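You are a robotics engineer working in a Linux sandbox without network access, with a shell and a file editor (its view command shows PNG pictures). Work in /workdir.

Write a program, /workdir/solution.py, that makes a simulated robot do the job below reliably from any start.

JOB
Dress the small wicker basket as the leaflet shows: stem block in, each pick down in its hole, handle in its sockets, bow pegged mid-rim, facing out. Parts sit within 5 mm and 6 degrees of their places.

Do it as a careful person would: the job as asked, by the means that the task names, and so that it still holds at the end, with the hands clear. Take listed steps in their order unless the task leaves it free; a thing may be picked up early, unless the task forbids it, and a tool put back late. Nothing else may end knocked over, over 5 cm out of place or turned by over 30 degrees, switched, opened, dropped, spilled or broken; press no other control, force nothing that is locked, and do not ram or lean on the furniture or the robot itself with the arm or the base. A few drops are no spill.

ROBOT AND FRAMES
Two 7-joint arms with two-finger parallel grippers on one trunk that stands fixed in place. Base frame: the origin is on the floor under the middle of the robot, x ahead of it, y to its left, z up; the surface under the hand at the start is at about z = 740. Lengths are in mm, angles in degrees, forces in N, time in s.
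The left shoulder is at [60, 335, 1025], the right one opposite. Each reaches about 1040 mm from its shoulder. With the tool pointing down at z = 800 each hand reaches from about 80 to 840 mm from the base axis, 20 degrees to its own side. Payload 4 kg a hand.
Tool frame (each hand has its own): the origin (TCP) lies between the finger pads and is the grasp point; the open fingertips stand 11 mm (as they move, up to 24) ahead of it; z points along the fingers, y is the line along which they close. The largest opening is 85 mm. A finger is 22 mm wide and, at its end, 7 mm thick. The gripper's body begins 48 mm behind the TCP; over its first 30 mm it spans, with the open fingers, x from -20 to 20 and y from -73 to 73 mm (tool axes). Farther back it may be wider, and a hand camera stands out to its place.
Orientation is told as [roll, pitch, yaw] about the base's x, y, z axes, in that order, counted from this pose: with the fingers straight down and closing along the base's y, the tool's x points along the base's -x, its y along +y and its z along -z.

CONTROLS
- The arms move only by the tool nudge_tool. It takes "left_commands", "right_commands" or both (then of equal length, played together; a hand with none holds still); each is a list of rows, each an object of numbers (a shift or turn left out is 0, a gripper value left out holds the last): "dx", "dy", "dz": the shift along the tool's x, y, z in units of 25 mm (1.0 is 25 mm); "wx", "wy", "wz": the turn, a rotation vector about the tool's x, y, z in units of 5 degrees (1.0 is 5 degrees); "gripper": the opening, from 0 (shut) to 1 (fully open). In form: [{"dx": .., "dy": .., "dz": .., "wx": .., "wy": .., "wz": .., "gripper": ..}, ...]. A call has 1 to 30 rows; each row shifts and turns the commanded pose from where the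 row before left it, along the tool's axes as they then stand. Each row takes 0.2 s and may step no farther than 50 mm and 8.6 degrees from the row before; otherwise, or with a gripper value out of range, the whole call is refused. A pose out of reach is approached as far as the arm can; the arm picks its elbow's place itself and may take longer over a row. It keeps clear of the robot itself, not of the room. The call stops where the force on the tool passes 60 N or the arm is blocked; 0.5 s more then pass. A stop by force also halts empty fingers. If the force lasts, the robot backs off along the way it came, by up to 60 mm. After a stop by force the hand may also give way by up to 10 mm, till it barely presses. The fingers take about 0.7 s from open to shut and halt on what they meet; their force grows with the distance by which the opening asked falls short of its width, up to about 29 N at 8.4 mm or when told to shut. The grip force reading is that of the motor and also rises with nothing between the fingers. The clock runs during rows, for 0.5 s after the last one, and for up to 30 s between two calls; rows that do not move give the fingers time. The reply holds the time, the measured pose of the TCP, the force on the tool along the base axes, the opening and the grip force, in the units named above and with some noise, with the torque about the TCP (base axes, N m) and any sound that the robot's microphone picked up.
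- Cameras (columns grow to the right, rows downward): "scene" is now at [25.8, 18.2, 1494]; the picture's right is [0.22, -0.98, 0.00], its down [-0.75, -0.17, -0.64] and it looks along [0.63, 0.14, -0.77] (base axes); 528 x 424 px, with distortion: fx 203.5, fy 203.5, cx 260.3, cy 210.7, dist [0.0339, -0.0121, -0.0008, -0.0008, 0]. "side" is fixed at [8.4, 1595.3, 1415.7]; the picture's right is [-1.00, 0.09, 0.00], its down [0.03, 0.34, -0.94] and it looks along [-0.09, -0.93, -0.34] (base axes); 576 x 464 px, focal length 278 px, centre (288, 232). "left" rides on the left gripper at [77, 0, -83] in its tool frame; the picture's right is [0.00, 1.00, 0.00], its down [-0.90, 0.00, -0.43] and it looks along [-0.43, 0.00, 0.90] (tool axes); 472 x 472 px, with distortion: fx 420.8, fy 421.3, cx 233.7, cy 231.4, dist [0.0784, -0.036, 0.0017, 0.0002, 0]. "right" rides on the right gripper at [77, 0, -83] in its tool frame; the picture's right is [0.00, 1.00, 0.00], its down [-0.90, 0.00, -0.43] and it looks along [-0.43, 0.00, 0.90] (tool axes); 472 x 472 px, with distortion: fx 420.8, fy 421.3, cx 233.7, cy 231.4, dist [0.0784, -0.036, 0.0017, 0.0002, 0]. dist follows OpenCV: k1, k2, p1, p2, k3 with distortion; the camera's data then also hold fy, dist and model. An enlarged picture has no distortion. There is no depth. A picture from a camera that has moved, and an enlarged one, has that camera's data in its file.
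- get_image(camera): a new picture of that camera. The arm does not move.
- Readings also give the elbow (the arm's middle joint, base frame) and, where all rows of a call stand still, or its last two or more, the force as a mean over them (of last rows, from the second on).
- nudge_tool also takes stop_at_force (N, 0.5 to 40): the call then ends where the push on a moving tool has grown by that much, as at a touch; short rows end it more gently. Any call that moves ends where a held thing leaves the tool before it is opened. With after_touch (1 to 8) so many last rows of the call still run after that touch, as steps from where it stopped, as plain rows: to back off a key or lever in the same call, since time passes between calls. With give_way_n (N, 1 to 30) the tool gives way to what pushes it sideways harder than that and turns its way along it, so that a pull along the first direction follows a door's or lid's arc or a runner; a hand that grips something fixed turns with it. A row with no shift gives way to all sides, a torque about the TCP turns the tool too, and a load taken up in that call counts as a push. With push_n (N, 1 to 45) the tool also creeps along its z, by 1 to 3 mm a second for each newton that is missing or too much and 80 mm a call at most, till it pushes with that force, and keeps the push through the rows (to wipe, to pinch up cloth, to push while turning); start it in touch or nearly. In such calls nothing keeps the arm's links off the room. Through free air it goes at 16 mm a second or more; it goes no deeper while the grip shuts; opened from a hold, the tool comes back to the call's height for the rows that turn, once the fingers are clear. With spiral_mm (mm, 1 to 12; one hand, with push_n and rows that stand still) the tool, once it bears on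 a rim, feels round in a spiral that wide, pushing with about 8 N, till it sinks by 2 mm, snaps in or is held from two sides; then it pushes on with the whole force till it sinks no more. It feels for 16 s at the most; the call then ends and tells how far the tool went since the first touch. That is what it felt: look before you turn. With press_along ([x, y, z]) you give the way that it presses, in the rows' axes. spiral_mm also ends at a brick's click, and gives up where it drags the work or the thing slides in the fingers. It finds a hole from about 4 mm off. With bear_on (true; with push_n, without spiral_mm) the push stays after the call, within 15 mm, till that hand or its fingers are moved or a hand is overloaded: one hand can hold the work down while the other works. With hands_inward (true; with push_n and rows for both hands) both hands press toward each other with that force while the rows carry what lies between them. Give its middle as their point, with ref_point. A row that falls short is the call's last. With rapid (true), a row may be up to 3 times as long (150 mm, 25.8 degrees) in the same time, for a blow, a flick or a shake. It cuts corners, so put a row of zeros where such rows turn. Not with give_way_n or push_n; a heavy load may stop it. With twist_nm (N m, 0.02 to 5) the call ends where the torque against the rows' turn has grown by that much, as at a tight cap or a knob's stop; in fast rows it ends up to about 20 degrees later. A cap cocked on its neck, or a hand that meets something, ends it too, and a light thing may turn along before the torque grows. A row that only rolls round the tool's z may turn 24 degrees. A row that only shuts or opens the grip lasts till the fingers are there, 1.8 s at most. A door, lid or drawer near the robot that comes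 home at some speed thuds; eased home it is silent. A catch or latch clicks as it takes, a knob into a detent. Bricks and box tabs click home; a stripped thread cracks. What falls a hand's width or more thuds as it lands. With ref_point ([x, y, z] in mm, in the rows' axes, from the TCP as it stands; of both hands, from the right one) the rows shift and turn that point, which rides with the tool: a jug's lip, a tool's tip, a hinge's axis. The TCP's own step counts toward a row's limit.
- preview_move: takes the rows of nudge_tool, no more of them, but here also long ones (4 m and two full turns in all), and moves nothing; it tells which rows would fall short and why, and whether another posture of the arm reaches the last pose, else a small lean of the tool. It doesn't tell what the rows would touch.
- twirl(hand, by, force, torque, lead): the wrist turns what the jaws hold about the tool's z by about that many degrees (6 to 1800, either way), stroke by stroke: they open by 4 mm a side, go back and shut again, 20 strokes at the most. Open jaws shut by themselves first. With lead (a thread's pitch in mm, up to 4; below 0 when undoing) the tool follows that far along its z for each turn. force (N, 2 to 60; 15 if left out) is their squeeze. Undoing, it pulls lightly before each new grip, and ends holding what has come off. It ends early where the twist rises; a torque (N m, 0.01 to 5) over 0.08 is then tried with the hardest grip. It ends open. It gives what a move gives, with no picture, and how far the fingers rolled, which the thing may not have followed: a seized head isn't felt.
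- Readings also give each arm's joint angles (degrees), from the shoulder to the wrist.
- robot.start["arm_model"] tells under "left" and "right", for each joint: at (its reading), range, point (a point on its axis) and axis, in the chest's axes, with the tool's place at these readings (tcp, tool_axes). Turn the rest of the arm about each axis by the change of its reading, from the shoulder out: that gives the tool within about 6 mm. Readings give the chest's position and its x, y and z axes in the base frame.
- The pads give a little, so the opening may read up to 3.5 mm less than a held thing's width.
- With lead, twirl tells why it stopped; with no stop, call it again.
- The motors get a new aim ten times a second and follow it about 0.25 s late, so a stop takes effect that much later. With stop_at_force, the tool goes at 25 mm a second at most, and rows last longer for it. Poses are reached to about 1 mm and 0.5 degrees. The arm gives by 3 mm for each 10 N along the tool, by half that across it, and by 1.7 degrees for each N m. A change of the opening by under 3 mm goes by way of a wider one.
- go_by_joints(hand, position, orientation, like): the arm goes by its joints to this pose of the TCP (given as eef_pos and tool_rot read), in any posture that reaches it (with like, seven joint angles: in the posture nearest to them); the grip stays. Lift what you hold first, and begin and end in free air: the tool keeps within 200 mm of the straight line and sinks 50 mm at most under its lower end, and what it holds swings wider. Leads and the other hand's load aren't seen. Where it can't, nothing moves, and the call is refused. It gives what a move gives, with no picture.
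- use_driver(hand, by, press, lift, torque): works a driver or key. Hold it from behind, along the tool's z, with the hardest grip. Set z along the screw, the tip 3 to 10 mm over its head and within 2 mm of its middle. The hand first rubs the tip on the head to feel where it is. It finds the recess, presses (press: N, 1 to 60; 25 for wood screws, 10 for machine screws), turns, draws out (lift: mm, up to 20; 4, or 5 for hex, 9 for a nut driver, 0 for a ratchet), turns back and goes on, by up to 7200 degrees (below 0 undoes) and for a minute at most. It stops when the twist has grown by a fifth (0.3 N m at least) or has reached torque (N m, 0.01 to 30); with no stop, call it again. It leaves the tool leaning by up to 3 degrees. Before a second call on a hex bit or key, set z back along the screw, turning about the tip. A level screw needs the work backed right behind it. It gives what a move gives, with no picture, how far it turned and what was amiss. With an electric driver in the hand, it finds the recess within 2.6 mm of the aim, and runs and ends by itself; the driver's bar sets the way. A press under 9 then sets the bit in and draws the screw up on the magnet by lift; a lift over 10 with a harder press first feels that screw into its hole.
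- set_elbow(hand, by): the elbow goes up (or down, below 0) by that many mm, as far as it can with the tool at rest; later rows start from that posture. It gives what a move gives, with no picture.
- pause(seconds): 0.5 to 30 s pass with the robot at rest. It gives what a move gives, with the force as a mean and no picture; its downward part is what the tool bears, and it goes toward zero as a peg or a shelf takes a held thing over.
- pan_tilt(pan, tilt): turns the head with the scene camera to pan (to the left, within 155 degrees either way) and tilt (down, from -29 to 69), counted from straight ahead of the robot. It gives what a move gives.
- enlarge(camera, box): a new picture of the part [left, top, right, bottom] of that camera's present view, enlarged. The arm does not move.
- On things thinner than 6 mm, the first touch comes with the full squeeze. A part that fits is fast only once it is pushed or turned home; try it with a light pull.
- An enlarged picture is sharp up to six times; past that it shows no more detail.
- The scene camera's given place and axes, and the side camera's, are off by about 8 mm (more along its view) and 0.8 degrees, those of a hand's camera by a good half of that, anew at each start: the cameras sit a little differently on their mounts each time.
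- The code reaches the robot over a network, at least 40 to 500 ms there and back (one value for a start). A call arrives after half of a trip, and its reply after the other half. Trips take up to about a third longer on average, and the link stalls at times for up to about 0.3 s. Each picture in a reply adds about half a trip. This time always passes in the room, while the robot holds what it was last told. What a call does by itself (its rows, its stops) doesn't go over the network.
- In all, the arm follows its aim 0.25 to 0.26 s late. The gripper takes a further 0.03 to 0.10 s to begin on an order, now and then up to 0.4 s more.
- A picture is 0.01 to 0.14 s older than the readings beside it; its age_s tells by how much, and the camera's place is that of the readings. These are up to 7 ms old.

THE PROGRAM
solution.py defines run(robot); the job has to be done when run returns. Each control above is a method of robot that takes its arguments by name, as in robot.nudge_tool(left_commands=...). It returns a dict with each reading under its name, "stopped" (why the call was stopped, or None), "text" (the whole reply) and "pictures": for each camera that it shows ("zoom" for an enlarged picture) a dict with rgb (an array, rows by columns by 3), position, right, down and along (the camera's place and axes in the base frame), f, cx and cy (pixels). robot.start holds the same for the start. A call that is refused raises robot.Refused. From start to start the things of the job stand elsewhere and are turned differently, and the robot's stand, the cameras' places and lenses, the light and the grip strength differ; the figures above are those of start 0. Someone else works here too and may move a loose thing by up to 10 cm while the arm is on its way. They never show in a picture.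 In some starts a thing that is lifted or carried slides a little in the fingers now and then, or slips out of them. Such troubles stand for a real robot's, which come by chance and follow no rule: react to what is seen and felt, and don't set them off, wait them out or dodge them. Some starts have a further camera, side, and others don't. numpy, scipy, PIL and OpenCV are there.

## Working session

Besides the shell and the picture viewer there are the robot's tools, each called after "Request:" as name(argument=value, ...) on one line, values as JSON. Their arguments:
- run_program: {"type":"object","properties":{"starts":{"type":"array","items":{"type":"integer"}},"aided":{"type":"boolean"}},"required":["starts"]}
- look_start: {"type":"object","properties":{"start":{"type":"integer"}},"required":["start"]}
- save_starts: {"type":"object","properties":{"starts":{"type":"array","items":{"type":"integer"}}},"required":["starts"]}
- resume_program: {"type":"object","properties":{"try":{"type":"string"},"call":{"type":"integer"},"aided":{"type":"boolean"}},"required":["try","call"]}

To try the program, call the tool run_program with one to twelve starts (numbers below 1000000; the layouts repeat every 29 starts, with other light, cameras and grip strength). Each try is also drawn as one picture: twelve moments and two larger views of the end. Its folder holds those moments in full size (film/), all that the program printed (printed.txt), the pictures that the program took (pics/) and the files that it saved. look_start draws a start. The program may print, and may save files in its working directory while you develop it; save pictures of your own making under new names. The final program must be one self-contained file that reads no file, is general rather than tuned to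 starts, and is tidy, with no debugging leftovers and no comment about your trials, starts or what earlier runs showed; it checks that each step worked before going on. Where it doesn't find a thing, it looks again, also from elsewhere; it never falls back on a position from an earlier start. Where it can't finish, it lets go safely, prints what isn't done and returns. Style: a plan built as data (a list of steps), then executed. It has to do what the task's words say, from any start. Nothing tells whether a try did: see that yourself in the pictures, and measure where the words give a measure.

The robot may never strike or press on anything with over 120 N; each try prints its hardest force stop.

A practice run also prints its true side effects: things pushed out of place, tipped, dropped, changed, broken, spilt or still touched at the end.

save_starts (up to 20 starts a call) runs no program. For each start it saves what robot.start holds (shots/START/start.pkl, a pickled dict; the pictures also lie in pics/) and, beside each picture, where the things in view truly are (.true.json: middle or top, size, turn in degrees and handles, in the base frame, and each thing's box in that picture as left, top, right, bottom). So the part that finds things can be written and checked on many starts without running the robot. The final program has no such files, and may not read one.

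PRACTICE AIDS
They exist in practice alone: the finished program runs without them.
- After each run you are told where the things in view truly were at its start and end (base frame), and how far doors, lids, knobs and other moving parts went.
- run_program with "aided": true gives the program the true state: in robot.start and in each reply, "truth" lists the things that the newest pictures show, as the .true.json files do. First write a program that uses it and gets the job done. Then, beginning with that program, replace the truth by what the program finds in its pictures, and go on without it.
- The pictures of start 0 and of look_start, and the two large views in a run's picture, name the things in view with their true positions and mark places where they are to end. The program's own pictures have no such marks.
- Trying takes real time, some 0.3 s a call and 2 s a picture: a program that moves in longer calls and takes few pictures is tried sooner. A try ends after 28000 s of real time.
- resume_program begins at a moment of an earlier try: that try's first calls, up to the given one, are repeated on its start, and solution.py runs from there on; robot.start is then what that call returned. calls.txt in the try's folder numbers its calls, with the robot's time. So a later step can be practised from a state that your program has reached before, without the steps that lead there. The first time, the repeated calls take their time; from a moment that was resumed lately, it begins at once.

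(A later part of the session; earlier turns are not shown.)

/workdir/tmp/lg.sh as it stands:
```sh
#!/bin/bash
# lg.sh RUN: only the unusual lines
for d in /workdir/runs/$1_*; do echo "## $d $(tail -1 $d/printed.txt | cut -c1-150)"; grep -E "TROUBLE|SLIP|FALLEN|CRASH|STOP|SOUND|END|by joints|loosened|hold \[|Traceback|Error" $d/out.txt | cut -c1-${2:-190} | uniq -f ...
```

Request:
run_program(starts=[19,35,37,49,53,51,46,23], aided=true)

```text
start 19: the program ran to its end; ended at 765 s after 433 calls; force stops 0; side effects: none; picture: runs/028_start19/film.png
truly, at the start (base frame, mm): small wicker basket middle [556.0, 152.0, 795.0], turned -92.0 degrees; drilled stem block middle [429.0, 174.0, 762.0], turned -95.0 degrees; red berry pick middle [495.0, -141.0, 827.0], turned -90.0 degrees; cotton boll pick middle [420.0, 383.0, 825.0], turned -90.0 degrees; yellow star pick middle [421.0, -64.0, 833.0], turned -90.0 degrees; yellow star pick middle [496.0, 460.0, 833.0], turned -90.0 degrees; cotton boll pick middle [420.0, -141.0, 825.0], turned -90.0 degrees; red berry pick middle [421.0, 460.0, 827.0], turned -90.0 degrees; eucalyptus pick middle [494.0, 383.0, 835.0], turned -90.0 degrees; willow leaf pick middle [569.0, -64.0, 853.0], turned -90.0 degrees; willow leaf pick middle [569.0, 460.0, 853.0], turned -90.0 degrees; willow leaf pick middle [569.0, -139.0, 853.0], turned -90.0 degrees; willow leaf pick middle [569.0, 385.0, 853.0], turned -90.0 degrees; eucalyptus pick middle [494.0, -65.0, 835.0], turned -90.0 degrees; twisted basket handle middle [555.0, 558.0, 849.0], turned 0.0 degrees; pegged gingham bow middle [539.0, -238.0, 826.0], turned -90.0 degrees
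truly, at the end (base frame, mm): small wicker basket middle [556.0, 152.0, 795.0], turned -92.0 degrees; drilled stem block middle [439.0, 107.0, 762.0], turned -94.0 degrees; red berry pick middle [495.0, -141.0, 827.0], turned -90.0 degrees; cotton boll pick middle [420.0, 383.0, 825.0], turned -90.0 degrees; yellow star pick middle [421.0, -64.0, 833.0], turned -90.0 degrees; yellow star pick middle [496.0, 460.0, 833.0], turned -90.0 degrees; cotton boll pick middle [420.0, -141.0, 825.0], turned -90.0 degrees; red berry pick middle [421.0, 460.0, 827.0], turned -90.0 degrees; eucalyptus pick middle [494.0, 383.0, 835.0], turned -90.0 degrees; willow leaf pick middle [569.0, -64.0, 853.0], turned -90.0 degrees; willow leaf pick middle [569.0, 460.0, 853.0], turned -90.0 degrees; willow leaf pick middle [569.0, -139.0, 853.0], turned -90.0 degrees; willow leaf pick middle [569.0, 385.0, 853.0], turned -90.0 degrees; eucalyptus pick middle [494.0, -65.0, 835.0], turned -90.0 degrees; twisted basket handle middle [555.0, 558.0, 849.0], turned 0.0 degrees; pegged gingham bow middle [539.0, -238.0, 826.0], turned -90.0 degrees
stem block in: the fingers find no room beside the stem block
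stem block in: the fingers find no room beside the stem block
stem block in: the fingers find no room beside the stem block
stem block in: the fingers find no room beside the stem block
stem block in: the fingers find no room beside the stem block
stem block in: the fingers find no room beside the stem block
stem block in: the fingers find no room beside the stem block
Not done: stem block in; willow pick in hole 3; willow pick in hole 4; willow pick in hole 2; willow pick in hole 5; eucalyptus pick in hole 1; eucalyptus pick in hole 6; cotton pick in hole 8; cotton pick in hole 11; berry pick in hole 7; berry pick in hole 12; star pick in hole 10; star pick in hole 9; all picks down in their holes; handle in its sockets; bow pegged mid-rim

start 35: the program ran to its end; ended at 7635 s after 5163 calls; force stops 0; side effects: gift basket on the floor; gum pick on the floor; sprig pick on the floor; sprig pick on the floor; sprig pick on the floor; sprig pick on the floor; picture: runs/028_start35/film.png
truly, at the start (base frame, mm): small wicker basket middle [666.0, 147.0, 795.0], turned -86.0 degrees; drilled stem block middle [532.0, 220.0, 762.0], turned -93.0 degrees; red berry pick middle [595.0, -141.0, 827.0], turned -90.0 degrees; cotton boll pick middle [520.0, 383.0, 825.0], turned -90.0 degrees; yellow star pick middle [521.0, -64.0, 833.0], turned -90.0 degrees; yellow star pick middle [596.0, 460.0, 833.0], turned -90.0 degrees; cotton boll pick middle [520.0, -141.0, 825.0], turned -90.0 degrees; red berry pick middle [521.0, 459.0, 827.0], turned -90.0 degrees; eucalyptus pick middle [594.0, 383.0, 835.0], turned -90.0 degrees; willow leaf pick middle [669.0, -64.0, 853.0], turned -90.0 degrees; willow leaf pick middle [669.0, 460.0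, 853.0], turned -90.0 degrees; willow leaf pick middle [669.0, -140.0, 853.0], turned -90.0 degrees; willow leaf pick middle [669.0, 385.0, 853.0], turned -90.0 degrees; eucalyptus pick middle [594.0, -65.0, 835.0], turned -90.0 degrees; twisted basket handle middle [655.0, 558.0, 849.0], turned 0.0 degrees; pegged gingham bow middle [639.0, -238.0, 826.0], turned -90.0 degrees
truly, at the end (base frame, mm): small wicker basket middle [349.0, 84.0, 74.0], turned 69.0 degrees; drilled stem block middle [321.0, 100.0, 22.0], turned 64.0 degrees; red berry pick middle [595.0, -141.0, 827.0], turned -90.0 degrees; cotton boll pick middle [519.0, 382.0, 824.0], turned -119.0 degrees; yellow star pick middle [521.0, -64.0, 833.0], turned -90.0 degrees; yellow star pick middle [596.0, 460.0, 833.0], turned -90.0 degrees; cotton boll pick middle [520.0, -141.0, 825.0], turned -90.0 degrees; red berry pick middle [521.0, 459.0, 827.0], turned -90.0 degrees; eucalyptus pick middle [82.0, 202.0, 57.0], turned -98.0 degrees; willow leaf pick middle [-398.0, 357.0, 14.0], turned -115.0 degrees; willow leaf pick middle [161.0, 279.0, 20.0], turned 21.0 degrees; willow leaf pick middle [160.0, 211.0, 17.0], turned 72.0 degrees; willow leaf pick middle [-158.0, 299.0, 14.0], turned 77.0 degrees; eucalyptus pick middle [187.0, 242.0, 11.0], turned 180.0 degrees; twisted basket handle middle [655.0, 558.0, 849.0], turned 0.0 degrees; pegged gingham bow middle [639.0, -238.0, 826.0], turned -90.0 degrees
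 7: the basket is not to be seen
berry pick in hole 7: the basket is not to be seen
berry pick in hole 12: the basket is not to be seen
berry pick in hole 12: the basket is not to be seen
berry pick in hole 12: the basket is not to be seen
berry pick in hole 12: the basket is not to be seen
berry pick in hole 12: the basket is not to be seen
berry pick in hole 12: the basket is not to be seen
berry pick in hole 12: the basket is not to be seen
star pick in hole 10: the basket is not to be seen
star pick in hole 10: the basket is not to be seen
star pick in hole 10: the basket is not to be seen
star pick in hole 10: the basket is not to be seen
star pick in hole 10: the basket is not to be seen
star pick in hole 10: the basket is not to be seen
star pick in hole 10: the basket is not to be seen
star pick in hole 9: the basket is not to be seen
star pick in hole 9: the basket is not to be seen
star pick in hole 9: the basket is not to be seen
star pick in hole 9: the basket is not to be seen
star pick in hole 9: the basket is not to be seen
star pick in hole 9: the basket is not to be seen
star pick in hole 9: the basket is not to be seen
all picks down in their holes: the basket is not to be seen
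all picks down in their holes: the basket is not to be seen
all picks down in their holes: the basket is not to be seen
all picks down in their holes: the basket is not to be seen
all picks down in their holes: the basket is not to be seen
all picks down in their holes: the basket is not to be seen
all picks down in their holes: the basket is not to be seen
handle in its sockets: the basket is not to be seen
handle in its sockets: the basket is not to be seen
handle in its sockets: the basket is not to be seen
handle in its sockets: the basket is not to be seen
handle in its sockets: the basket is not to be seen
handle in its sockets: the basket is not to be seen
handle in its sockets: the basket is not to be seen
bow pegged mid-rim: the basket is not to be seen
bow pegged mid-rim: the basket is not to be seen
bow pegged mid-rim: the basket is not to be seen
bow pegged mid-rim: the basket is not to be seen
bow pegged mid-rim: the basket is not to be seen
bow pegged mid-rim: the basket is not to be seen
bow pegged mid-rim: the basket is not to be seen
Not done: cotton pick in hole 8; cotton pick in hole 11; berry pick in hole 7; berry pick in hole 12; star pick in hole 10; star pick in hole 9; all picks down in their holes; handle in its sockets; bow pegged mid-rim

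start 37: the program ran to its end; ended at 1255 s after 704 calls; force stops 0; side effects: none; picture: runs/028_start37/film.png
truly, at the start (base frame, mm): small wicker basket middle [733.0, 115.0, 795.0], turned -92.0 degrees; drilled stem block middle [570.0, 62.0, 762.0], turned -86.0 degrees; red berry pick middle [645.0, -191.0, 827.0], turned -90.0 degrees; cotton boll pick middle [570.0, 333.0, 825.0], turned -90.0 degrees; yellow star pick middle [571.0, -114.0, 833.0], turned -90.0 degrees; yellow star pick middle [646.0, 410.0, 833.0], turned -90.0 degrees; cotton boll pick middle [570.0, -191.0, 825.0], turned -90.0 degrees; red berry pick middle [571.0, 409.0, 827.0], turned -90.0 degrees; eucalyptus pick middle [644.0, 333.0, 835.0], turned -90.0 degrees; willow leaf pick middle [719.0, -114.0, 853.0], turned -90.0 degrees; willow leaf pick middle [719.0, 410.0, 853.0], turned -90.0 degrees; willow leaf pick middle [719.0, -190.0, 853.0], turned -90.0 degrees; willow leaf pick middle [719.0, 335.0, 853.0], turned -90.0 degrees; eucalyptus pick middle [644.0, -115.0, 835.0], turned -90.0 degrees; twisted basket handle middle [705.0, 508.0, 849.0], turned 0.0 degrees; pegged gingham bow middle [689.0, -288.0, 826.0], turned -90.0 degrees
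truly, at the end (base frame, mm): small wicker basket middle [736.0, 115.0, 795.0], turned -91.0 degrees; drilled stem block middle [735.0, 114.0, 768.0], turned -91.0 degrees; red berry pick middle [715.0, 18.0, 834.0], turned -100.0 degrees; cotton boll pick middle [719.0, 189.0, 832.0], turned -91.0 degrees; yellow star pick middle [717.0, 104.0, 840.0], turned -91.0 degrees; yellow star pick middle [718.0, 148.0, 840.0], turned -92.0 degrees; cotton boll pick middle [716.0, 63.0, 832.0], turned -94.0 degrees; red berry pick middle [721.0, 228.0, 834.0], turned -89.0 degrees; eucalyptus pick middle [755.0, 207.0, 842.0], turned -91.0 degrees; willow leaf pick middle [752.0, 85.0, 860.0], turned -92.0 degrees; willow leaf pick middle [753.0, 165.0, 860.0], turned -91.0 degrees; willow leaf pick middle [752.0, 41.0, 860.0], turned -93.0 degrees; willow leaf pick middle [754.0, 127.0, 860.0], turned -91.0 degrees; eucalyptus pick middle [751.0, -3.0, 842.0], turned -93.0 degrees; twisted basket handle middle [736.0, 115.0, 911.0], turned -91.0 degrees; pegged gingham bow middle [675.0, 114.0, 824.0], turned -91.0 degrees
willow pick in hole 4: the fingers did not get the willow
willow pick in hole 5: the fingers did not get the willow
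eucalyptus pick in hole 6: the fingers did not get the eucalyptus
cotton pick in hole 8: the cotton missed its hole
handle in its sockets: the handle missed its hole
The basket is dressed.

start 49: the program ran to its end; ended at 679 s after 453 calls; force stops 0; side effects: none; picture: runs/028_start49/film.png
truly, at the start (base frame, mm): small wicker basket middle [611.0, 174.0, 795.0], turned -105.0 degrees; drilled stem block middle [448.0, 129.0, 762.0], turned -92.0 degrees; red berry pick middle [495.0, -141.0, 827.0], turned -90.0 degrees; cotton boll pick middle [420.0, 383.0, 825.0], turned -90.0 degrees; yellow star pick middle [421.0, -64.0, 833.0], turned -90.0 degrees; yellow star pick middle [496.0, 460.0, 833.0], turned -90.0 degrees; cotton boll pick middle [420.0, -141.0, 825.0], turned -90.0 degrees; red berry pick middle [421.0, 459.0, 827.0], turned -90.0 degrees; eucalyptus pick middle [494.0, 383.0, 835.0], turned -90.0 degrees; willow leaf pick middle [569.0, -64.0, 853.0], turned -90.0 degrees; willow leaf pick middle [569.0, 460.0, 853.0], turned -90.0 degrees; willow leaf pick middle [569.0, -140.0, 853.0], turned -90.0 degrees; willow leaf pick middle [569.0, 385.0, 853.0], turned -90.0 degrees; eucalyptus pick middle [494.0, -65.0, 835.0], turned -90.0 degrees; twisted basket handle middle [555.0, 558.0, 849.0], turned 0.0 degrees; pegged gingham bow middle [539.0, -238.0, 826.0], turned -90.0 degrees
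truly, at the end (base frame, mm): small wicker basket middle [611.0, 174.0, 795.0], turned -105.0 degrees; drilled stem block middle [629.0, 244.0, 836.0], turned -105.0 degrees; red berry pick middle [495.0, -141.0, 827.0], turned -90.0 degrees; cotton boll pick middle [420.0, 383.0, 825.0], turned -90.0 degrees; yellow star pick middle [421.0, -64.0, 833.0], turned -90.0 degrees; yellow star pick middle [496.0, 460.0, 833.0], turned -90.0 degrees; cotton boll pick middle [420.0, -141.0, 825.0], turned -90.0 degrees; red berry pick middle [421.0, 459.0, 827.0], turned -90.0 degrees; eucalyptus pick middle [494.0, 383.0, 835.0], turned -90.0 degrees; willow leaf pick middle [569.0, -64.0, 853.0], turned -90.0 degrees; willow leaf pick middle [569.0, 460.0, 853.0], turned -90.0 degrees; willow leaf pick middle [569.0, -140.0, 853.0], turned -90.0 degrees; willow leaf pick middle [570.0, 386.0, 853.0], turned -86.0 degrees; eucalyptus pick middle [494.0, -65.0, 835.0], turned -90.0 degrees; twisted basket handle middle [555.0, 558.0, 849.0], turned 0.0 degrees; pegged gingham bow middle [539.0, -238.0, 826.0], turned -90.0 degrees
stem block in: the stem block has been moved
stem block in: the stem block is not to be seen
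stem block in: the stem block is not to be seen
stem block in: the stem block is not to be seen
stem block in: the stem block is not to be seen
stem block in: the stem block is not to be seen
stem block in: the stem block is not to be seen
Not done: stem block in; willow pick in hole 3; willow pick in hole 4; willow pick in hole 2; willow pick in hole 5; eucalyptus pick in hole 1; eucalyptus pick in hole 6; cotton pick in hole 8; cotton pick in hole 11; berry pick in hole 7; berry pick in hole 12; star pick in hole 10; star pick in hole 9; all picks down in their holes; handle in its sockets; bow pegged mid-rim

start 53: the program ran to its end; ended at 748 s after 429 calls; force stops 0; side effects: none; picture: runs/028_start53/film.png
truly, at the start (base frame, mm): small wicker basket middle [535.0, 55.0, 795.0], turned -93.0 degrees; drilled stem block middle [344.0, 9.0, 762.0], turned -70.0 degrees; red berry pick middle [395.0, -241.0, 827.0], turned -90.0 degrees; cotton boll pick middle [320.0, 283.0, 825.0], turned -90.0 degrees; yellow star pick middle [321.0, -164.0, 833.0], turned -90.0 degrees; yellow star pick middle [396.0, 360.0, 833.0], turned -90.0 degrees; cotton boll pick middle [320.0, -241.0, 825.0], turned -90.0 degrees; red berry pick middle [321.0, 359.0, 827.0], turned -90.0 degrees; eucalyptus pick middle [394.0, 283.0, 835.0], turned -90.0 degrees; willow leaf pick middle [469.0, -164.0, 853.0], turned -90.0 degrees; willow leaf pick middle [469.0, 360.0, 853.0], turned -90.0 degrees; willow leaf pick middle [469.0, -240.0, 853.0], turned -90.0 degrees; willow leaf pick middle [469.0, 285.0, 853.0], turned -90.0 degrees; eucalyptus pick middle [394.0, -165.0, 835.0], turned -90.0 degrees; twisted basket handle middle [455.0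, 458.0, 849.0], turned 0.0 degrees; pegged gingham bow middle [439.0, -338.0, 826.0], turned -90.0 degrees
truly, at the end (base frame, mm): small wicker basket middle [532.0, 55.0, 795.0], turned -93.0 degrees; drilled stem block middle [531.0, 54.0, 768.0], turned -93.0 degrees; red berry pick middle [509.0, -38.0, 834.0], turned -97.0 degrees; cotton boll pick middle [517.0, 130.0, 832.0], turned -94.0 degrees; yellow star pick middle [515.0, 45.0, 840.0], turned -93.0 degrees; yellow star pick middle [517.0, 87.0, 840.0], turned -89.0 degrees; cotton boll pick middle [511.0, 3.0, 832.0], turned -93.0 degrees; red berry pick middle [521.0, 169.0, 834.0], turned -94.0 degrees; eucalyptus pick middle [553.0, 146.0, 842.0], turned -94.0 degrees; willow leaf pick middle [548.0, 25.0, 860.0], turned -93.0 degrees; willow leaf pick middle [550.0, 106.0, 860.0], turned -94.0 degrees; willow leaf pick middle [546.0, -20.0, 860.0], turned -95.0 degrees; willow leaf pick middle [549.0, 63.0, 860.0], turned -93.0 degrees; eucalyptus pick middle [543.0, -63.0, 842.0], turned -94.0 degrees; twisted basket handle middle [532.0, 55.0, 911.0], turned -93.0 degrees; pegged gingham bow middle [472.0, 57.0, 824.0], turned -93.0 degrees
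The basket is dressed.

start 51: the program ran to its end; ended at 948 s after 618 calls; force stops 0; side effects: none; picture: runs/028_start51/film.png
truly, at the start (base frame, mm): small wicker basket middle [634.0, 136.0, 795.0], turned -88.0 degrees; drilled stem block middle [509.0, 100.0, 762.0], turned -87.0 degrees; red berry pick middle [545.0, -191.0, 827.0], turned -90.0 degrees; cotton boll pick middle [470.0, 333.0, 825.0], turned -90.0 degrees; yellow star pick middle [471.0, -114.0, 833.0], turned -90.0 degrees; yellow star pick middle [546.0, 410.0, 833.0], turned -90.0 degrees; cotton boll pick middle [470.0, -191.0, 825.0], turned -90.0 degrees; red berry pick middle [471.0, 409.0, 827.0], turned -90.0 degrees; eucalyptus pick middle [544.0, 333.0, 835.0], turned -90.0 degrees; willow leaf pick middle [619.0, -114.0, 853.0], turned -90.0 degrees; willow leaf pick middle [619.0, 410.0, 853.0], turned -90.0 degrees; willow leaf pick middle [619.0, -190.0, 853.0], turned -90.0 degrees; willow leaf pick middle [619.0, 335.0, 853.0], turned -90.0 degrees; eucalyptus pick middle [544.0, -115.0, 835.0], turned -90.0 degrees; twisted basket handle middle [605.0, 508.0, 849.0], turned 0.0 degrees; pegged gingham bow middle [589.0, -288.0, 826.0], turned -90.0 degrees
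truly, at the end (base frame, mm): small wicker basket middle [631.0, 135.0, 795.0], turned -88.0 degrees; drilled stem block middle [631.0, 134.0, 768.0], turned -88.0 degrees; red berry pick middle [616.0, 41.0, 834.0], turned -91.0 degrees; cotton boll pick middle [612.0, 205.0, 831.0], turned -88.0 degrees; yellow star pick middle [615.0, 124.0, 840.0], turned -88.0 degrees; yellow star pick middle [611.0, 164.0, 840.0], turned -90.0 degrees; cotton boll pick middle [615.0, 82.0, 832.0], turned -88.0 degrees; red berry pick middle [609.0, 250.0, 834.0], turned -87.0 degrees; eucalyptus pick middle [645.0, 228.0, 842.0], turned -89.0 degrees; willow leaf pick middle [653.0, 104.0, 860.0], turned -88.0 degrees; willow leaf pick middle [648.0, 190.0, 860.0], turned -89.0 degrees; willow leaf pick middle [649.0, 62.0, 860.0], turned -92.0 degrees; willow leaf pick middle [649.0, 149.0, 860.0], turned -96.0 degrees; eucalyptus pick middle [652.0, 18.0, 842.0], turned -87.0 degrees; twisted basket handle middle [631.0, 135.0, 911.0], turned -88.0 degrees; pegged gingham bow middle [571.0, 131.0, 824.0], turned -88.0 degrees
willow pick in hole 3: the willow missed its hole
cotton pick in hole 8: the fingers did not get the cotton
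berry pick in hole 7: the berry missed its hole
star pick in hole 10: the fingers did not get the star
The basket is dressed.

start 46: the program ran to its end; ended at 1001 s after 606 calls; force stops 0; side effects: none; picture: runs/028_start46/film.png
truly, at the start (base frame, mm): small wicker basket middle [723.0, 136.0, 795.0], turned -87.0 degrees; drilled stem block middle [546.0, 134.0, 762.0], turned -105.0 degrees; red berry pick middle [595.0, -141.0, 827.0], turned -90.0 degrees; cotton boll pick middle [520.0, 383.0, 825.0], turned -90.0 degrees; yellow star pick middle [521.0, -64.0, 833.0], turned -90.0 degrees; yellow star pick middle [596.0, 460.0, 833.0], turned -90.0 degrees; cotton boll pick middle [520.0, -141.0, 825.0], turned -90.0 degrees; red berry pick middle [521.0, 459.0, 827.0], turned -90.0 degrees; eucalyptus pick middle [594.0, 383.0, 835.0], turned -90.0 degrees; willow leaf pick middle [669.0, -64.0, 853.0], turned -90.0 degrees; willow leaf pick middle [669.0, 460.0, 853.0], turned -90.0 degrees; willow leaf pick middle [669.0, -140.0, 853.0], turned -90.0 degrees; willow leaf pick middle [669.0, 385.0, 853.0], turned -90.0 degrees; eucalyptus pick middle [594.0, -65.0, 835.0], turned -90.0 degrees; twisted basket handle middle [655.0, 558.0, 849.0], turned 0.0 degrees; pegged gingham bow middle [639.0, -238.0, 826.0], turned -90.0 degrees
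truly, at the end (base frame, mm): small wicker basket middle [721.0, 136.0, 795.0], turned -86.0 degrees; drilled stem block middle [720.0, 135.0, 768.0], turned -86.0 degrees; red berry pick middle [710.0, 41.0, 834.0], turned -91.0 degrees; cotton boll pick middle [697.0, 208.0, 832.0], turned -87.0 degrees; yellow star pick middle [705.0, 123.0, 840.0], turned -86.0 degrees; yellow star pick middle [700.0, 167.0, 840.0], turned -86.0 degrees; cotton boll pick middle [706.0, 82.0, 832.0], turned -86.0 degrees; red berry pick middle [696.0, 247.0, 834.0], turned -84.0 degrees; eucalyptus pick middle [732.0, 229.0, 842.0], turned -87.0 degrees; willow leaf pick middle [738.0, 150.0, 860.0], turned -86.0 degrees; willow leaf pick middle [742.0, 61.0, 860.0], turned -95.0 degrees; willow leaf pick middle [741.0, 103.0, 860.0], turned -87.0 degrees; willow leaf pick middle [734.0, 187.0, 860.0], turned -90.0 degrees; eucalyptus pick middle [747.0, 20.0, 842.0], turned -89.0 degrees; twisted basket handle middle [721.0, 136.0, 911.0], turned -86.0 degrees; pegged gingham bow middle [661.0, 128.0, 824.0], turned -86.0 degrees
willow pick in hole 2: the willow missed its hole
willow pick in hole 5: the willow does not stand at its depth
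willow pick in hole 5: the willow missed its hole
willow pick in hole 5: the willow missed its hole
handle in its sockets: the handle missed its hole
The basket is dressed.

start 23: the program ran to its end; ended at 826 s after 456 calls; force stops 0; side effects: none; picture: runs/028_start23/film.png
truly, at the start (base frame, mm): small wicker basket middle [558.0, 62.0, 795.0], turned -98.0 degrees; drilled stem block middle [430.0, 71.0, 762.0], turned -90.0 degrees; red berry pick middle [495.0, -241.0, 827.0], turned -90.0 degrees; cotton boll pick middle [420.0, 283.0, 825.0], turned -90.0 degrees; yellow star pick middle [421.0, -164.0, 833.0], turned -90.0 degrees; yellow star pick middle [496.0, 360.0, 833.0], turned -90.0 degrees; cotton boll pick middle [420.0, -241.0, 825.0], turned -90.0 degrees; red berry pick middle [421.0, 359.0, 827.0], turned -90.0 degrees; eucalyptus pick middle [494.0, 283.0, 835.0], turned -90.0 degrees; willow leaf pick middle [569.0, -164.0, 853.0], turned -90.0 degrees; willow leaf pick middle [569.0, 360.0, 853.0], turned -90.0 degrees; willow leaf pick middle [569.0, -240.0, 853.0], turned -90.0 degrees; willow leaf pick middle [569.0, 285.0, 853.0], turned -90.0 degrees; eucalyptus pick middle [494.0, -165.0, 835.0], turned -90.0 degrees; twisted basket handle middle [555.0, 458.0, 849.0], turned 0.0 degrees; pegged gingham bow middle [539.0, -338.0, 826.0], turned -90.0 degrees
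truly, at the end (base frame, mm): small wicker basket middle [554.0, 63.0, 795.0], turned -98.0 degrees; drilled stem block middle [553.0, 64.0, 768.0], turned -98.0 degrees; red berry pick middle [524.0, -27.0, 834.0], turned -102.0 degrees; cotton boll pick middle [545.0, 139.0, 832.0], turned -97.0 degrees; yellow star pick middle [536.0, 56.0, 840.0], turned -98.0 degrees; yellow star pick middle [541.0, 96.0, 840.0], turned -98.0 degrees; cotton boll pick middle [529.0, 15.0, 832.0], turned -97.0 degrees; red berry pick middle [552.0, 179.0, 834.0], turned -96.0 degrees; eucalyptus pick middle [583.0, 153.0, 842.0], turned -98.0 degrees; willow leaf pick middle [566.0, 32.0, 860.0], turned -98.0 degrees; willow leaf pick middle [576.0, 113.0, 860.0], turned -98.0 degrees; willow leaf pick middle [560.0, -9.0, 860.0], turned -98.0 degrees; willow leaf pick middle [575.0, 73.0, 860.0], turned -98.0 degrees; eucalyptus pick middle [556.0, -54.0, 842.0], turned -98.0 degrees; twisted basket handle middle [554.0, 63.0, 911.0], turned -98.0 degrees; pegged gingham bow middle [493.0, 69.0, 824.0], turned -98.0 degrees
berry pick in hole 12: the berry missed its hole
The basket is dressed.
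```

```bash
cd /workdir && tmp/lg.sh 028 170 22
```

```text
## /workdir/runs/028_start19 Not done: stem block in; willow pick in hole 3; willow pick in hole 4; willow pick in hole 2; willow pick in hole 5; eucalyptus pick in hole 1; eucaly
 214 TROUBLE the fingers find no room beside the stem block
 764 END [('bask', 2)]
## /workdir/runs/028_start23 The basket is dressed.
 299 by joints left [-103.5   -6.   -57.3   90.6  -12.2   85.9   46.4]
 390 by joints right [-120.3  -27.3 -150.8   83.4    4.7   53.7  -45.5]
 581 TROUBLE the berry missed its hole
 595 hold [[-0.1  0.7 -0.3]] 0.08
 636 by joints left [-115.7  -18.7 -141.6   97.3   -3.1   44.6  -20.3]
 826 END [('berr', 2), ('star', 2), ('star', 2), ('boll', 2), ('berr', 2), ('euca', 2), ('leaf', 2), ('leaf', 2), ('leaf', 2), ('leaf', 2), ('ging', 9)]
## /workdir/runs/028_start35 Not done: cotton pick in hole 8; cotton pick in hole 11; berry pick in hole 7; berry pick in hole 12; star pick in hole 10; star pick in hole 9; all p
 387 TROUBLE the eucalyptus missed its hole
 399 hold [[-1.3 -1.6 -0.6]] 0.06
 474 TROUBLE the fingers did not get the cotton
 506 by joints left [-165.4  -24.3 -165.8   84.4   -8.8   47.1    5.6]
 529 by joints left [  -1.6   14.7  -29.2  129.6  108.5   31.6 -134. ]
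 584 FALLEN cotton from [519.4 383.7 750. ] [([520.0, 383.0, 825.0], 0, -90.0)] est (array([692.2, 217.7, 795.8]), 60) pics 58
 613 route loosened
 648 TROUBLE the held cotton cannot be measured
 649 SLIP stopped in row 1 (left hand): the held thing left the tool; the commanded pose is now the measured one 0.30 [524.1 163.5 922.2] [527.6 174.6 773.7]
 649 TROUBLE the cotton left the fingers
 652 SOUND heard thud, thud, thud, thud
 690 by joints right [-120.1   10.9 -135.7   88.3   14.    75.2  -15.2]
 776 FALLEN cotton from [527.6 174.6 773.7] [([519.0, 382.0, 824.0], 1, -119.0)] est False pics 89
 776 TROUBLE the basket is not to be seen
 884 FALLEN cotton from [527.6 174.6 773.7] [([519.0, 382.0, 824.0], 1, -119.0)] est False pics 113
 884 TROUBLE the basket is not to be seen
 925 by joints right [ -98.2  -15.6 -131.5   67.5    3.3   81.4  -36.8]
 998 FALLEN cotton from [527.6 174.6 773.7] [([519.0, 382.0, 824.0], 1, -119.0)] est False pics 137
 998 TROUBLE the basket is not to be seen
1120 FALLEN cotton from [527.6 174.6 773.7] [([519.0, 382.0, 824.0], 1, -119.0)] est False pics 161
1120 TROUBLE the basket is not to be seen
1519 by joints right [-127.   -11.7 -172.7   67.2   16.3   83.4  -45.5]
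## /workdir/runs/028_start37 The basket is dressed.
 338 TROUBLE the fingers did not get the willow
 388 FALLEN willow from [ 719.9 -114.3  750. ] [([719.0, -114.0, 853.0], 1, -90.0)] est (array([ 719.9, -114.3,  852.5]), 0) pics 51
 505 TROUBLE the fingers did not get the willow
 552 FALLEN willow from [ 720.1 -190.3  750. ] [([719.0, -190.0, 853.0], 1, -90.0)] est (array([ 720.1, -190.3,  852.5]), 0) pics 65
 655 by joints left [-106.9   -6.2  -61.1   90.7  -12.3   85.3   45.6]
 670 TROUBLE the fingers did not get the eucalyptus
 717 FALLEN eucalyptus from [ 644.9 -114.5  750. ] [([644.0, -115.0, 835.0], 1, -90.0)] est (array([ 644.9, -114.5,  835.5]), 0) pics 79
 789 TROUBLE the cotton missed its hole
 803 hold [[-1.2  0.4  1.9]] 0.10
1088 TROUBLE the handle missed its hole
1118 hold [[-0.7  0.3  1.4] [-0.7 -0.4  0.8]] 0.37
1255 END [('berr', 2), ('boll', 2), ('berr', 2), ('euca', 2), ('leaf', 2), ('ging', 6)]
## /workdir/runs/028_start46 The basket is dressed.
 243 TROUBLE the willow missed its hole
 259 hold [[-2.   1.9  0.6]] 0.09
 296 route loosened
 333 TROUBLE the willow does not stand at its depth
 374 FALLEN willow from [742.6  63.6 756. ] [([746.0, 67.0, 860.0], 2, -77.0)] est (array([753.3,  66. , 858.1]), 2) pics 38
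 423 hold [[-1.4 -6.  -8.1]] 0.61
 441 TROUBLE the willow missed its hole
 458 hold [[20.1 11.7  8.4]] 0.52
 474 TROUBLE the willow missed its hole
 489 hold [[ 9.2 -1.3  6.7]] 0.59
 839 TROUBLE the handle missed its hole
 859 route loosened
 867 hold [[ 2.5  9.3  2.5] [ 2.6 10.5 -4.2]] 1.81
 882 route loosened
 882 by joints left [ 24.3  44.4  15.9  59.   -0.9  93.4 -72.8]
 909 hold [[-1.9  2.9  2.8] [-1.9  3.4  4.5]] 0.19
 952 by joints right [-127.   -45.1 -160.2   46.1    7.9   62.4  -40.3]
1000 END [('berr', 2), ('boll', 2), ('star', 2), ('star', 2), ('boll', 2), ('berr', 2), ('euca', 2), ('leaf', 2), ('leaf', 2), ('leaf', 2), ('leaf', 2), ('ging', 6)]
## /workdir/runs/028_start49 Not done: stem block in; willow pick in hole 3; willow pick in hole 4; willow pick in hole 2; willow pick in hole 5; eucalyptus pick in hole 1; eucaly
 109 TROUBLE the stem block has been moved
 222 TROUBLE the stem block is not to be seen
 679 END [('stem', 35), ('bask', 2)]
## /workdir/runs/028_start51 The basket is dressed.
 211 TROUBLE the willow missed its hole
 224 hold [[-22.9 -29.9   9.7]] 2.09
 232 hold [[ 3.3 -3.6 -2.1]] 0.11
 368 by joints right [-131.    11.5 -107.7   91.2    6.8   83.2   23.6]
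 457 TROUBLE the fingers did not get the cotton
 495 by joints left [ -99.1  -14.  -127.8  111.6   29.2   52.8  -41.3]
 512 FALLEN cotton from [470.7 333.7 750. ] [([470.0, 333.0, 825.0], 0, -90.0)] est (array([470.7, 333.7, 824.5]), 0) pics 49
 528 by joints left [-157.5  -17.5 -174.    95.8    8.9   43.4  -23.9]
 614 TROUBLE the berry missed its hole
 627 hold [[-0.3 -0.4  1.4]] 0.09
 670 by joints right [-130.7  -36.6 -166.    64.9    7.9   59.4  -40.4]
 728 TROUBLE the fingers did not get the star
 776 FALLEN star from [ 469.8 -114.5  750. ] [([471.0, -114.0, 833.0], 1, -90.0)] est (array([ 469.8, -114.5,  833. ]), 0) pics 69
 948 END [('berr', 2), ('boll', 2), ('boll', 2), ('berr', 2), ('euca', 2), ('leaf', 2), ('leaf', 2), ('leaf', 2), ('leaf', 2), ('euca', 2), ('ging', 6)]
## /workdir/runs/028_start53 The basket is dressed.
  68 by joints right [ -37.7   34.2 -104.3  120.2   35.1   47.6   -1.2]
 322 by joints left [-121.1  -17.5 -138.4   99.6   -6.2   43.1  -14.4]
 445 by joints left [-123.6  -17.6 -162.4   95.    12.6   48.6  -43.6]
 747 END [('berr', 2), ('boll', 2), ('star', 2), ('berr', 2), ('euca', 2), ('leaf', 2), ('leaf', 2), ('leaf', 2), ('euca', 2), ('ging', 6)]
```

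```bash
cd /workdir && for s in 35 37 51 46 23; do echo "## $s"; grep -B4 -E "TROUBLE the (fingers did|.* missed|.* does not)" runs/028_start$s/out.txt | grep -vE "^--|basket \[|== " | cut -c1-130 | head -34; done; echo; sed -n '/== 7/,/TROUBLE/p' runs/028_start19/out.txt | head -24 | cut -c1-120; sed -n '/== 7/,$p' runs/028_start49/out.txt | head -22 | cut -c1-120
```

```text
## 35
 368 hole 0 5 [-0.2 -1.   0. ]
 368 take eucalyptus left az -70.00 tilt 15.00 at 149.00 drop 0 base block
 377 gripped False 30.80 [1.  1.6 2.8]
 385 in [ 0.8  0.6 32.5]
 387 TROUBLE the eucalyptus missed its hole
 464 hole 7 6 [ 0.7 -0.3  0. ]
 464 take cotton left az -10.00 tilt 10.00 at 132.00 drop 0 base block
 472 gripped True 49.00 [ 0.4 -0.2  0.6]
 474 TROUBLE the fingers did not get the cotton
## 37
 327 hole 3 10 [0.7 0.7 0. ]
 327 take willow right az 60.00 tilt 45.00 at 180.00 drop 0 base block
 335 gripped True 56.50 [ 0.2 -0.7  0.7]
 338 TROUBLE the fingers did not get the willow
 492 hole 4 4 [0.9 1.9 0. ]
 492 take willow right az 70.00 tilt 50.00 at 180.00 drop 0 base block
 502 gripped True 56.00 [-0.2 -0.5 -0.5]
 505 TROUBLE the fingers did not get the willow
 653 hole 5 4 [1.  0.7 0. ]
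 653 take eucalyptus right az 70.00 tilt 40.00 at 149.00 drop 0 base block
 655 by joints left [-106.9   -6.2  -61.1   90.7  -12.3   85.3   45.6]
 668 gripped True 52.30 [ 0.  -0.8  0.1]
 670 TROUBLE the fingers did not get the eucalyptus
 768 hole 7 6 [-2.5 -1.4  0. ]
 768 take cotton left az 0.00 tilt 15.00 at 132.00 drop 0 base block
 777 gripped False 14.60 [0.8 1.6 2.8]
 787 in [ 0.8  0.1 30.8]
 789 TROUBLE the cotton missed its hole
1054 take handle left az 0.00 tilt 31.47 at 195.00 drop 0 base basket
1066 gripped False 14.10 [-0.8  0.3 -0.4]
1082 in [ 0.1 -0.5 -2.2]
1086 probe [-6.1 -3.9]
1088 TROUBLE the handle missed its hole
## 51
 191 hole 2 12 [-0.3 -0.7  0. ]
 191 take willow left az -20.00 tilt 10.00 at 180.00 drop 0 base block
 200 gripped False 39.70 [-0.5  1.3  0.4]
 209 in [ 1.7  0.7 30.3]
 211 TROUBLE the willow missed its hole
 449 hole 7 6 [ 0.9 -0.9  0. ]
 449 take cotton left az -10.00 tilt 10.00 at 132.00 drop 0 base block
 455 gripped True 49.00 [ 0.9 -0.1  0.1]
 457 TROUBLE the fingers did not get the cotton
 594 hole 6 3 [ 1.5 -1.5  0. ]
 594 take berry left az -60.00 tilt 10.00 at 138.00 drop 0 base block
 603 gripped False 27.70 [ 0.  -0.2  2.8]
 612 in [ 0.5  0.2 31.7]
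 614 TROUBLE the berry missed its hole
 719 hole 9 2 [ 0.6 -1.5  0. ]
 719 take star left az 0.00 tilt 10.00 at 151.00 drop 3 base block
 726 gripped True 54.50 [0.1 0.4 0.4]
 728 TROUBLE the fingers did not get the star
## 46
 222 hole 1 6 [ 0.4 -1.8  0. ]
 222 take willow left az -70.00 tilt 45.00 at 180.00 drop 0 base block
 231 gripped False 38.20 [ 0.5  0.1 -0.5]
 242 in [ 0.3 -0.3 31.4]
 243 TROUBLE the willow missed its hole
 296 route loosened
 319 in [-0.9 -0.5  7.5]
 323 probe [ 23.8 -17.7]
 332 touch -inf
 333 TROUBLE the willow does not stand at its depth
 423 sightings 3
 423 hold [[-1.4 -6.  -8.1]] 0.61
 437 in [-0.5  1.6 22.9]
 439 probe [-0.1  0.9]
 441 TROUBLE the willow missed its hole
 458 sightings 2
 458 hold [[20.1 11.7  8.4]] 0.52
 472 in [ 0.1 -0.  28.6]
 474 TROUBLE the willow missed its hole
 808 take handle left az 0.00 tilt 31.47 at 195.00 drop 0 base basket
 818 gripped False 14.10 [1.  0.7 0. ]
 834 in [ 1.6 -0.4 -3.7]
 837 probe [-5.1 -4.7]
 839 TROUBLE the handle missed its hole
## 23
 560 hole 11 3 [-0.9  1.7  0. ]
 560 take berry right az 0.00 tilt 10.00 at 138.00 drop 15 base block
 569 gripped False 29.90 [0.8 0.3 2.7]
 579 in [ 0.1 -0.9 31.8]
 581 TROUBLE the berry missed its hole

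 126 == 7 stem block in call 68 pic 23
 128 basket [556.1 151.5 740. ] -1.72 0.99
 132 block [428.3 173.9 740. ] -4.78 12
 141 touch -0.20
 152 basket [556.3 151.2 740. ] -1.71 0.99
 156 block [428.2 174.  740. ] -4.77 12
 164 touch -0.10
 174 basket [555.7 151.7 740. ] -1.81 0.99
 177 block [444.7 149.  740. ] -4.77 10
 185 touch -0.10
 197 basket [555.8 151.7 740. ] -1.81 1.00
 200 block [444.8 149.  740. ] -4.76 10
 208 touch 0.00
 214 TROUBLE the fingers find no room beside the stem block
  99 == 7 stem block in call 68 pic 23
 101 basket [611.4 174.  740. ] -14.50 1.00
 103 block [448.5 129.  740. ] -2.46 12
 103 take block left az -90.00 tilt 0.00 at 42.00 drop 30 base basket
 109 TROUBLE the stem block has been moved
 113 basket [611.2 174.3 740. ] -14.46 1.00
 116 block [454.5 118.6 740. ] -2.18 8
 116 take block left az -90.00 tilt 5.00 at 42.00 drop 32 base basket
 126 gripped False 56.20 [ 0.7 -0.7  0.5]
 131 held block [ 0.  -1.3 -1.4] [-1.6 -0.  -0. ]
 131 hover 0.36 [1.  2.7 0. ]
 146 basket [611.6 174.1 740. ] -14.49 0.91
 148 block [608.2 164.5 746. ] -16.03 3
 148 block [607.9 165.1 740. ] -17.27 3
 148 block [595.8 123.8 740. ] -16.66 2
 222 TROUBLE the stem block is not to be seen
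 233 basket [611.3 174.2 740. ] -14.51 0.91
 234 block [608.2 164.6 746. ] -16.33 4
 234 block [608.  164.7 740. ] -16.95 4
 234 block [596.  123.4 740. ] -16.56 2
 318 TROUBLE the stem block is not to be seen
 326 basket [611.4 173.9 740. ] -14.52 0.91
```

```bash
cd /workdir && p(){ awk -v a=$2 -v b=$3 '$2>=a && $2<=b' runs/028_start$1/joints.txt | cut -c1-150; echo; }; p 35 463 475; p 51 448 457; p 51 718 728; p 37 326 338;  p 37 495 505; grep -h "likeness\|found\|take cotton\|gripped" runs/028_start35/out.txt | sed -n '8,16p' | cut -c1-150; grep -A3 "does not stand" runs/028_start46/out.txt | cut -c1-150; grep "likeness" runs/028_start{46,37,51}/out.txt | cut -c1-90;  sed -n '/bow pegged/,$p' runs/028_start23/out.txt | cut -c1-110
```

```text
299 463 nudge_tool [608, 194, 1025] [11, 22, -12, 90, 20, 48, -36] [338, -500, 1148] [-89, -5, -45, 92, -11, 85, 44]
300 464 nudge_tool [608, 194, 1025] [11, 21, -12, 90, 20, 48, -36] [338, -500, 1148] [-89, -5, -45, 92, -11, 85, 44]
301 464 get_image [608, 194, 1025] [11, 21, -12, 90, 20, 48, -36] [338, -500, 1148] [-89, -5, -45, 92, -11, 85, 44]
302 465 nudge_tool [608, 194, 1025] [11, 22, -12, 90, 20, 48, -36] [338, -500, 1148] [-89, -5, -45, 92, -11, 85, 44]
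303 468 nudge_tool [520, 385, 960] [-22, 21, -18, 100, 4, 51, 14] [338, -500, 1148] [-89, -5, -45, 92, -11, 85, 44]
304 472 nudge_tool [519, 386, 901] [-21, 25, -16, 106, 6, 41, 12] [339, -500, 1148] [-89, -5, -45, 92, -11, 85, 44]
305 472 nudge_tool [519, 386, 901] [-21, 25, -16, 106, 6, 41, 12] [338, -500, 1148] [-89, -5, -45, 92, -11, 85, 44]
306 474 nudge_tool [519, 386, 960] [-24, 21, -19, 100, 5, 51, 13] [338, -500, 1148] [-89, -5, -45, 92, -11, 85, 44]

298 448 nudge_tool [580, 183, 1019] [-4, 22, -36, 94, 34, 50, -48] [339, -500, 1150] [-81, -5, -39, 92, -9, 84, 42]
299 449 nudge_tool [580, 183, 1019] [-4, 22, -36, 94, 34, 50, -48] [339, -500, 1150] [-81, -5, -39, 92, -9, 84, 42]
300 449 get_image [580, 183, 1019] [-4, 22, -36, 94, 34, 50, -48] [339, -500, 1150] [-81, -5, -39, 92, -9, 84, 42]
301 451 nudge_tool [580, 183, 1019] [-4, 22, -36, 94, 34, 50, -48] [339, -500, 1150] [-81, -5, -39, 92, -9, 84, 42]
302 452 nudge_tool [469, 336, 952] [-38, 19, -45, 110, 17, 48, -5] [339, -500, 1150] [-81, -4, -39, 92, -9, 84, 42]
303 455 nudge_tool [464, 334, 892] [-32, 24, -40, 116, 24, 37, -12] [339, -500, 1150] [-81, -5, -39, 92, -9, 84, 42]
304 456 nudge_tool [464, 334, 893] [-32, 24, -40, 116, 24, 37, -12] [339, -500, 1150] [-81, -5, -39, 92, -9, 84, 42]
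305 457 nudge_tool [464, 334, 954] [-37, 18, -44, 110, 16, 48, -5] [339, -500, 1150] [-81, -4, -39, 92, -9, 84, 42]

467 718 nudge_tool [574, 122, 1026] [31, 20, 3, 91, 16, 48, -39] [342, -500, 1149] [-24, -4, 12, 93, -5, 84, 36]
468 719 nudge_tool [573, 122, 1027] [31, 20, 3, 91, 16, 48, -39] [342, -500, 1149] [-24, -4, 12, 93, -5, 84, 36]
469 719 get_image [573, 122, 1027] [31, 20, 3, 91, 16, 48, -39] [342, -500, 1149] [-24, -4, 12, 93, -5, 84, 36]
470 721 nudge_tool [573, 122, 1027] [31, 20, 3, 91, 16, 48, -39] [342, -500, 1149] [-24, -4, 12, 93, -5, 84, 36]
471 723 nudge_tool [466, -120, 976] [51, 39, -2, 64, 10, 71, -56] [341, -500, 1149] [-24, -5, 12, 93, -5, 84, 36]
472 726 nudge_tool [465, -119, 919] [51, 42, -2, 70, 10, 63, -57] [342, -500, 1149] [-24, -4, 12, 93, -5, 84, 36]
473 726 nudge_tool [465, -119, 919] [51, 42, -2, 70, 10, 63, -57] [342, -500, 1149] [-24, -4, 12, 93, -5, 84, 36]
474 728 nudge_tool [465, -118, 979] [51, 39, -2, 64, 10, 71, -55] [342, -500, 1149] [-24, -4, 12, 93, -5, 84, 36]

185 327 nudge_tool [341, 500, 1151] [-89, -5, -46, 91, -10, 85, 43] [720, 80, 993] [35, 52, 8, 40, -6, 63, -1]
186 327 get_image [341, 500, 1151] [-89, -5, -46, 91, -10, 85, 43] [720, 80, 993] [35, 52, 8, 40, -6, 63, -1]
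187 328 nudge_tool [341, 500, 1151] [-89, -5, -46, 91, -10, 85, 43] [720, 80, 993] [35, 52, 8, 40, -6, 63, -1]
188 331 nudge_tool [341, 500, 1151] [-89, -5, -46, 91, -10, 85, 43] [717, -116, 1002] [-22, 49, -51, 75, 1, 39, 54]
189 335 nudge_tool [341, 500, 1151] [-89, -5, -46, 91, -10, 85, 43] [716, -117, 941] [-23, 53, -50, 80, 2, 31, 56]
190 336 nudge_tool [341, 500, 1151] [-89, -5, -46, 91, -10, 85, 43] [716, -117, 941] [-23, 53, -50, 80, 2, 31, 56]
191 338 nudge_tool [341, 500, 1151] [-89, -5, -46, 91, -10, 85, 43] [716, -118, 1001] [-23, 48, -51, 75, 1, 38, 54]

275 498 nudge_tool [339, 499, 1154] [-98, -6, -53, 90, -12, 86, 45] [717, -194, 1002] [-36, 64, -73, 68, 19, 53, 59]
276 502 nudge_tool [339, 499, 1154] [-98, -6, -53, 90, -12, 86, 45] [716, -194, 943] [-37, 68, -72, 72, 22, 48, 60]
277 502 nudge_tool [339, 499, 1154] [-98, -6, -53, 90, -12, 86, 45] [716, -194, 943] [-37, 68, -72, 72, 22, 48, 60]
278 505 nudge_tool [339, 499, 1154] [-98, -6, -53, 90, -12, 86, 45] [716, -193, 1002] [-36, 64, -74, 68, 19, 53, 58]

 464 take cotton left az -10.00 tilt 10.00 at 132.00 drop 0 base block
 472 gripped True 49.00 [ 0.4 -0.2  0.6]
 494 likeness [ 3.3  0.8 -5.6]
 529 likeness [ 2.5  0.4 -5.6]
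 529 found cotton 0.25 (array([708.4, 202.5, 850.3]), np.float64(105.89073528925437), np.float64(98.59283823376514), np.float64(0.961076788534355))
 557 likeness [ 4.  -0.5 -3.1]
 584 likeness [ 3.7 -0.2 -3.4]
 584 found cotton 0.37 (array([692.2, 209.1, 790.8]), np.float64(60.059906957841534), np.float64(89.72732542741427), np.float64(0.8660306407432176))
 598 take cotton left az 225.00 tilt 10.00 at 132.00 drop 0 base block
 333 TROUBLE the willow does not stand at its depth
 337 basket [721.2 136.  740. ] 3.45 0.99
 354 likeness [7.2 0.  8.2]
 374 likeness [8.2 0.  7.7]
runs/028_start46/out.txt: 354 likeness [7.2 0.  8.2]
runs/028_start46/out.txt: 374 likeness [8.2 0.  7.7]
runs/028_start37/out.txt: 363 likeness [ 5.   8.5 -3.6]
runs/028_start37/out.txt: 388 likeness [ 5.3  8.3 -2.1]
runs/028_start37/out.txt: 529 likeness [ 6.1  9.6 -0.6]
runs/028_start37/out.txt: 552 likeness [ 5.8 10.1 -0.5]
runs/028_start37/out.txt: 694 likeness [ 4.6  7.  -5.2]
runs/028_start37/out.txt: 717 likeness [ 4.8  7.2 -5.1]
runs/028_start51/out.txt: 481 likeness [ 3.8  6.3 -6.7]
runs/028_start51/out.txt: 512 likeness [ 3.7  6.3 -5.6]
runs/028_start51/out.txt: 756 likeness [ 4.8 10.  -1.1]
runs/028_start51/out.txt: 776 likeness [ 5.1  9.6 -1.2]
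 766 == 22 bow pegged mid-rim call 423 pic 48
 777 basket [552.9  63.5 740. ] -7.57 0.90
 777 take bow right az -40.00 tilt 30.00 at 24.00 drop 0 base basket
 788 gripped False 16.50 [-0.4 -0.4 -0.9]
 802 bow in 0 0 True [ 0.2 -0.6 -0.7]
 814 knob False 16.90
 822 == 23 clearing the hands call 454 pic 50
 826 END [('berr', 2), ('star', 2), ('star', 2), ('boll', 2), ('berr', 2), ('euca', 2), ('leaf', 2), ('leaf', 
```

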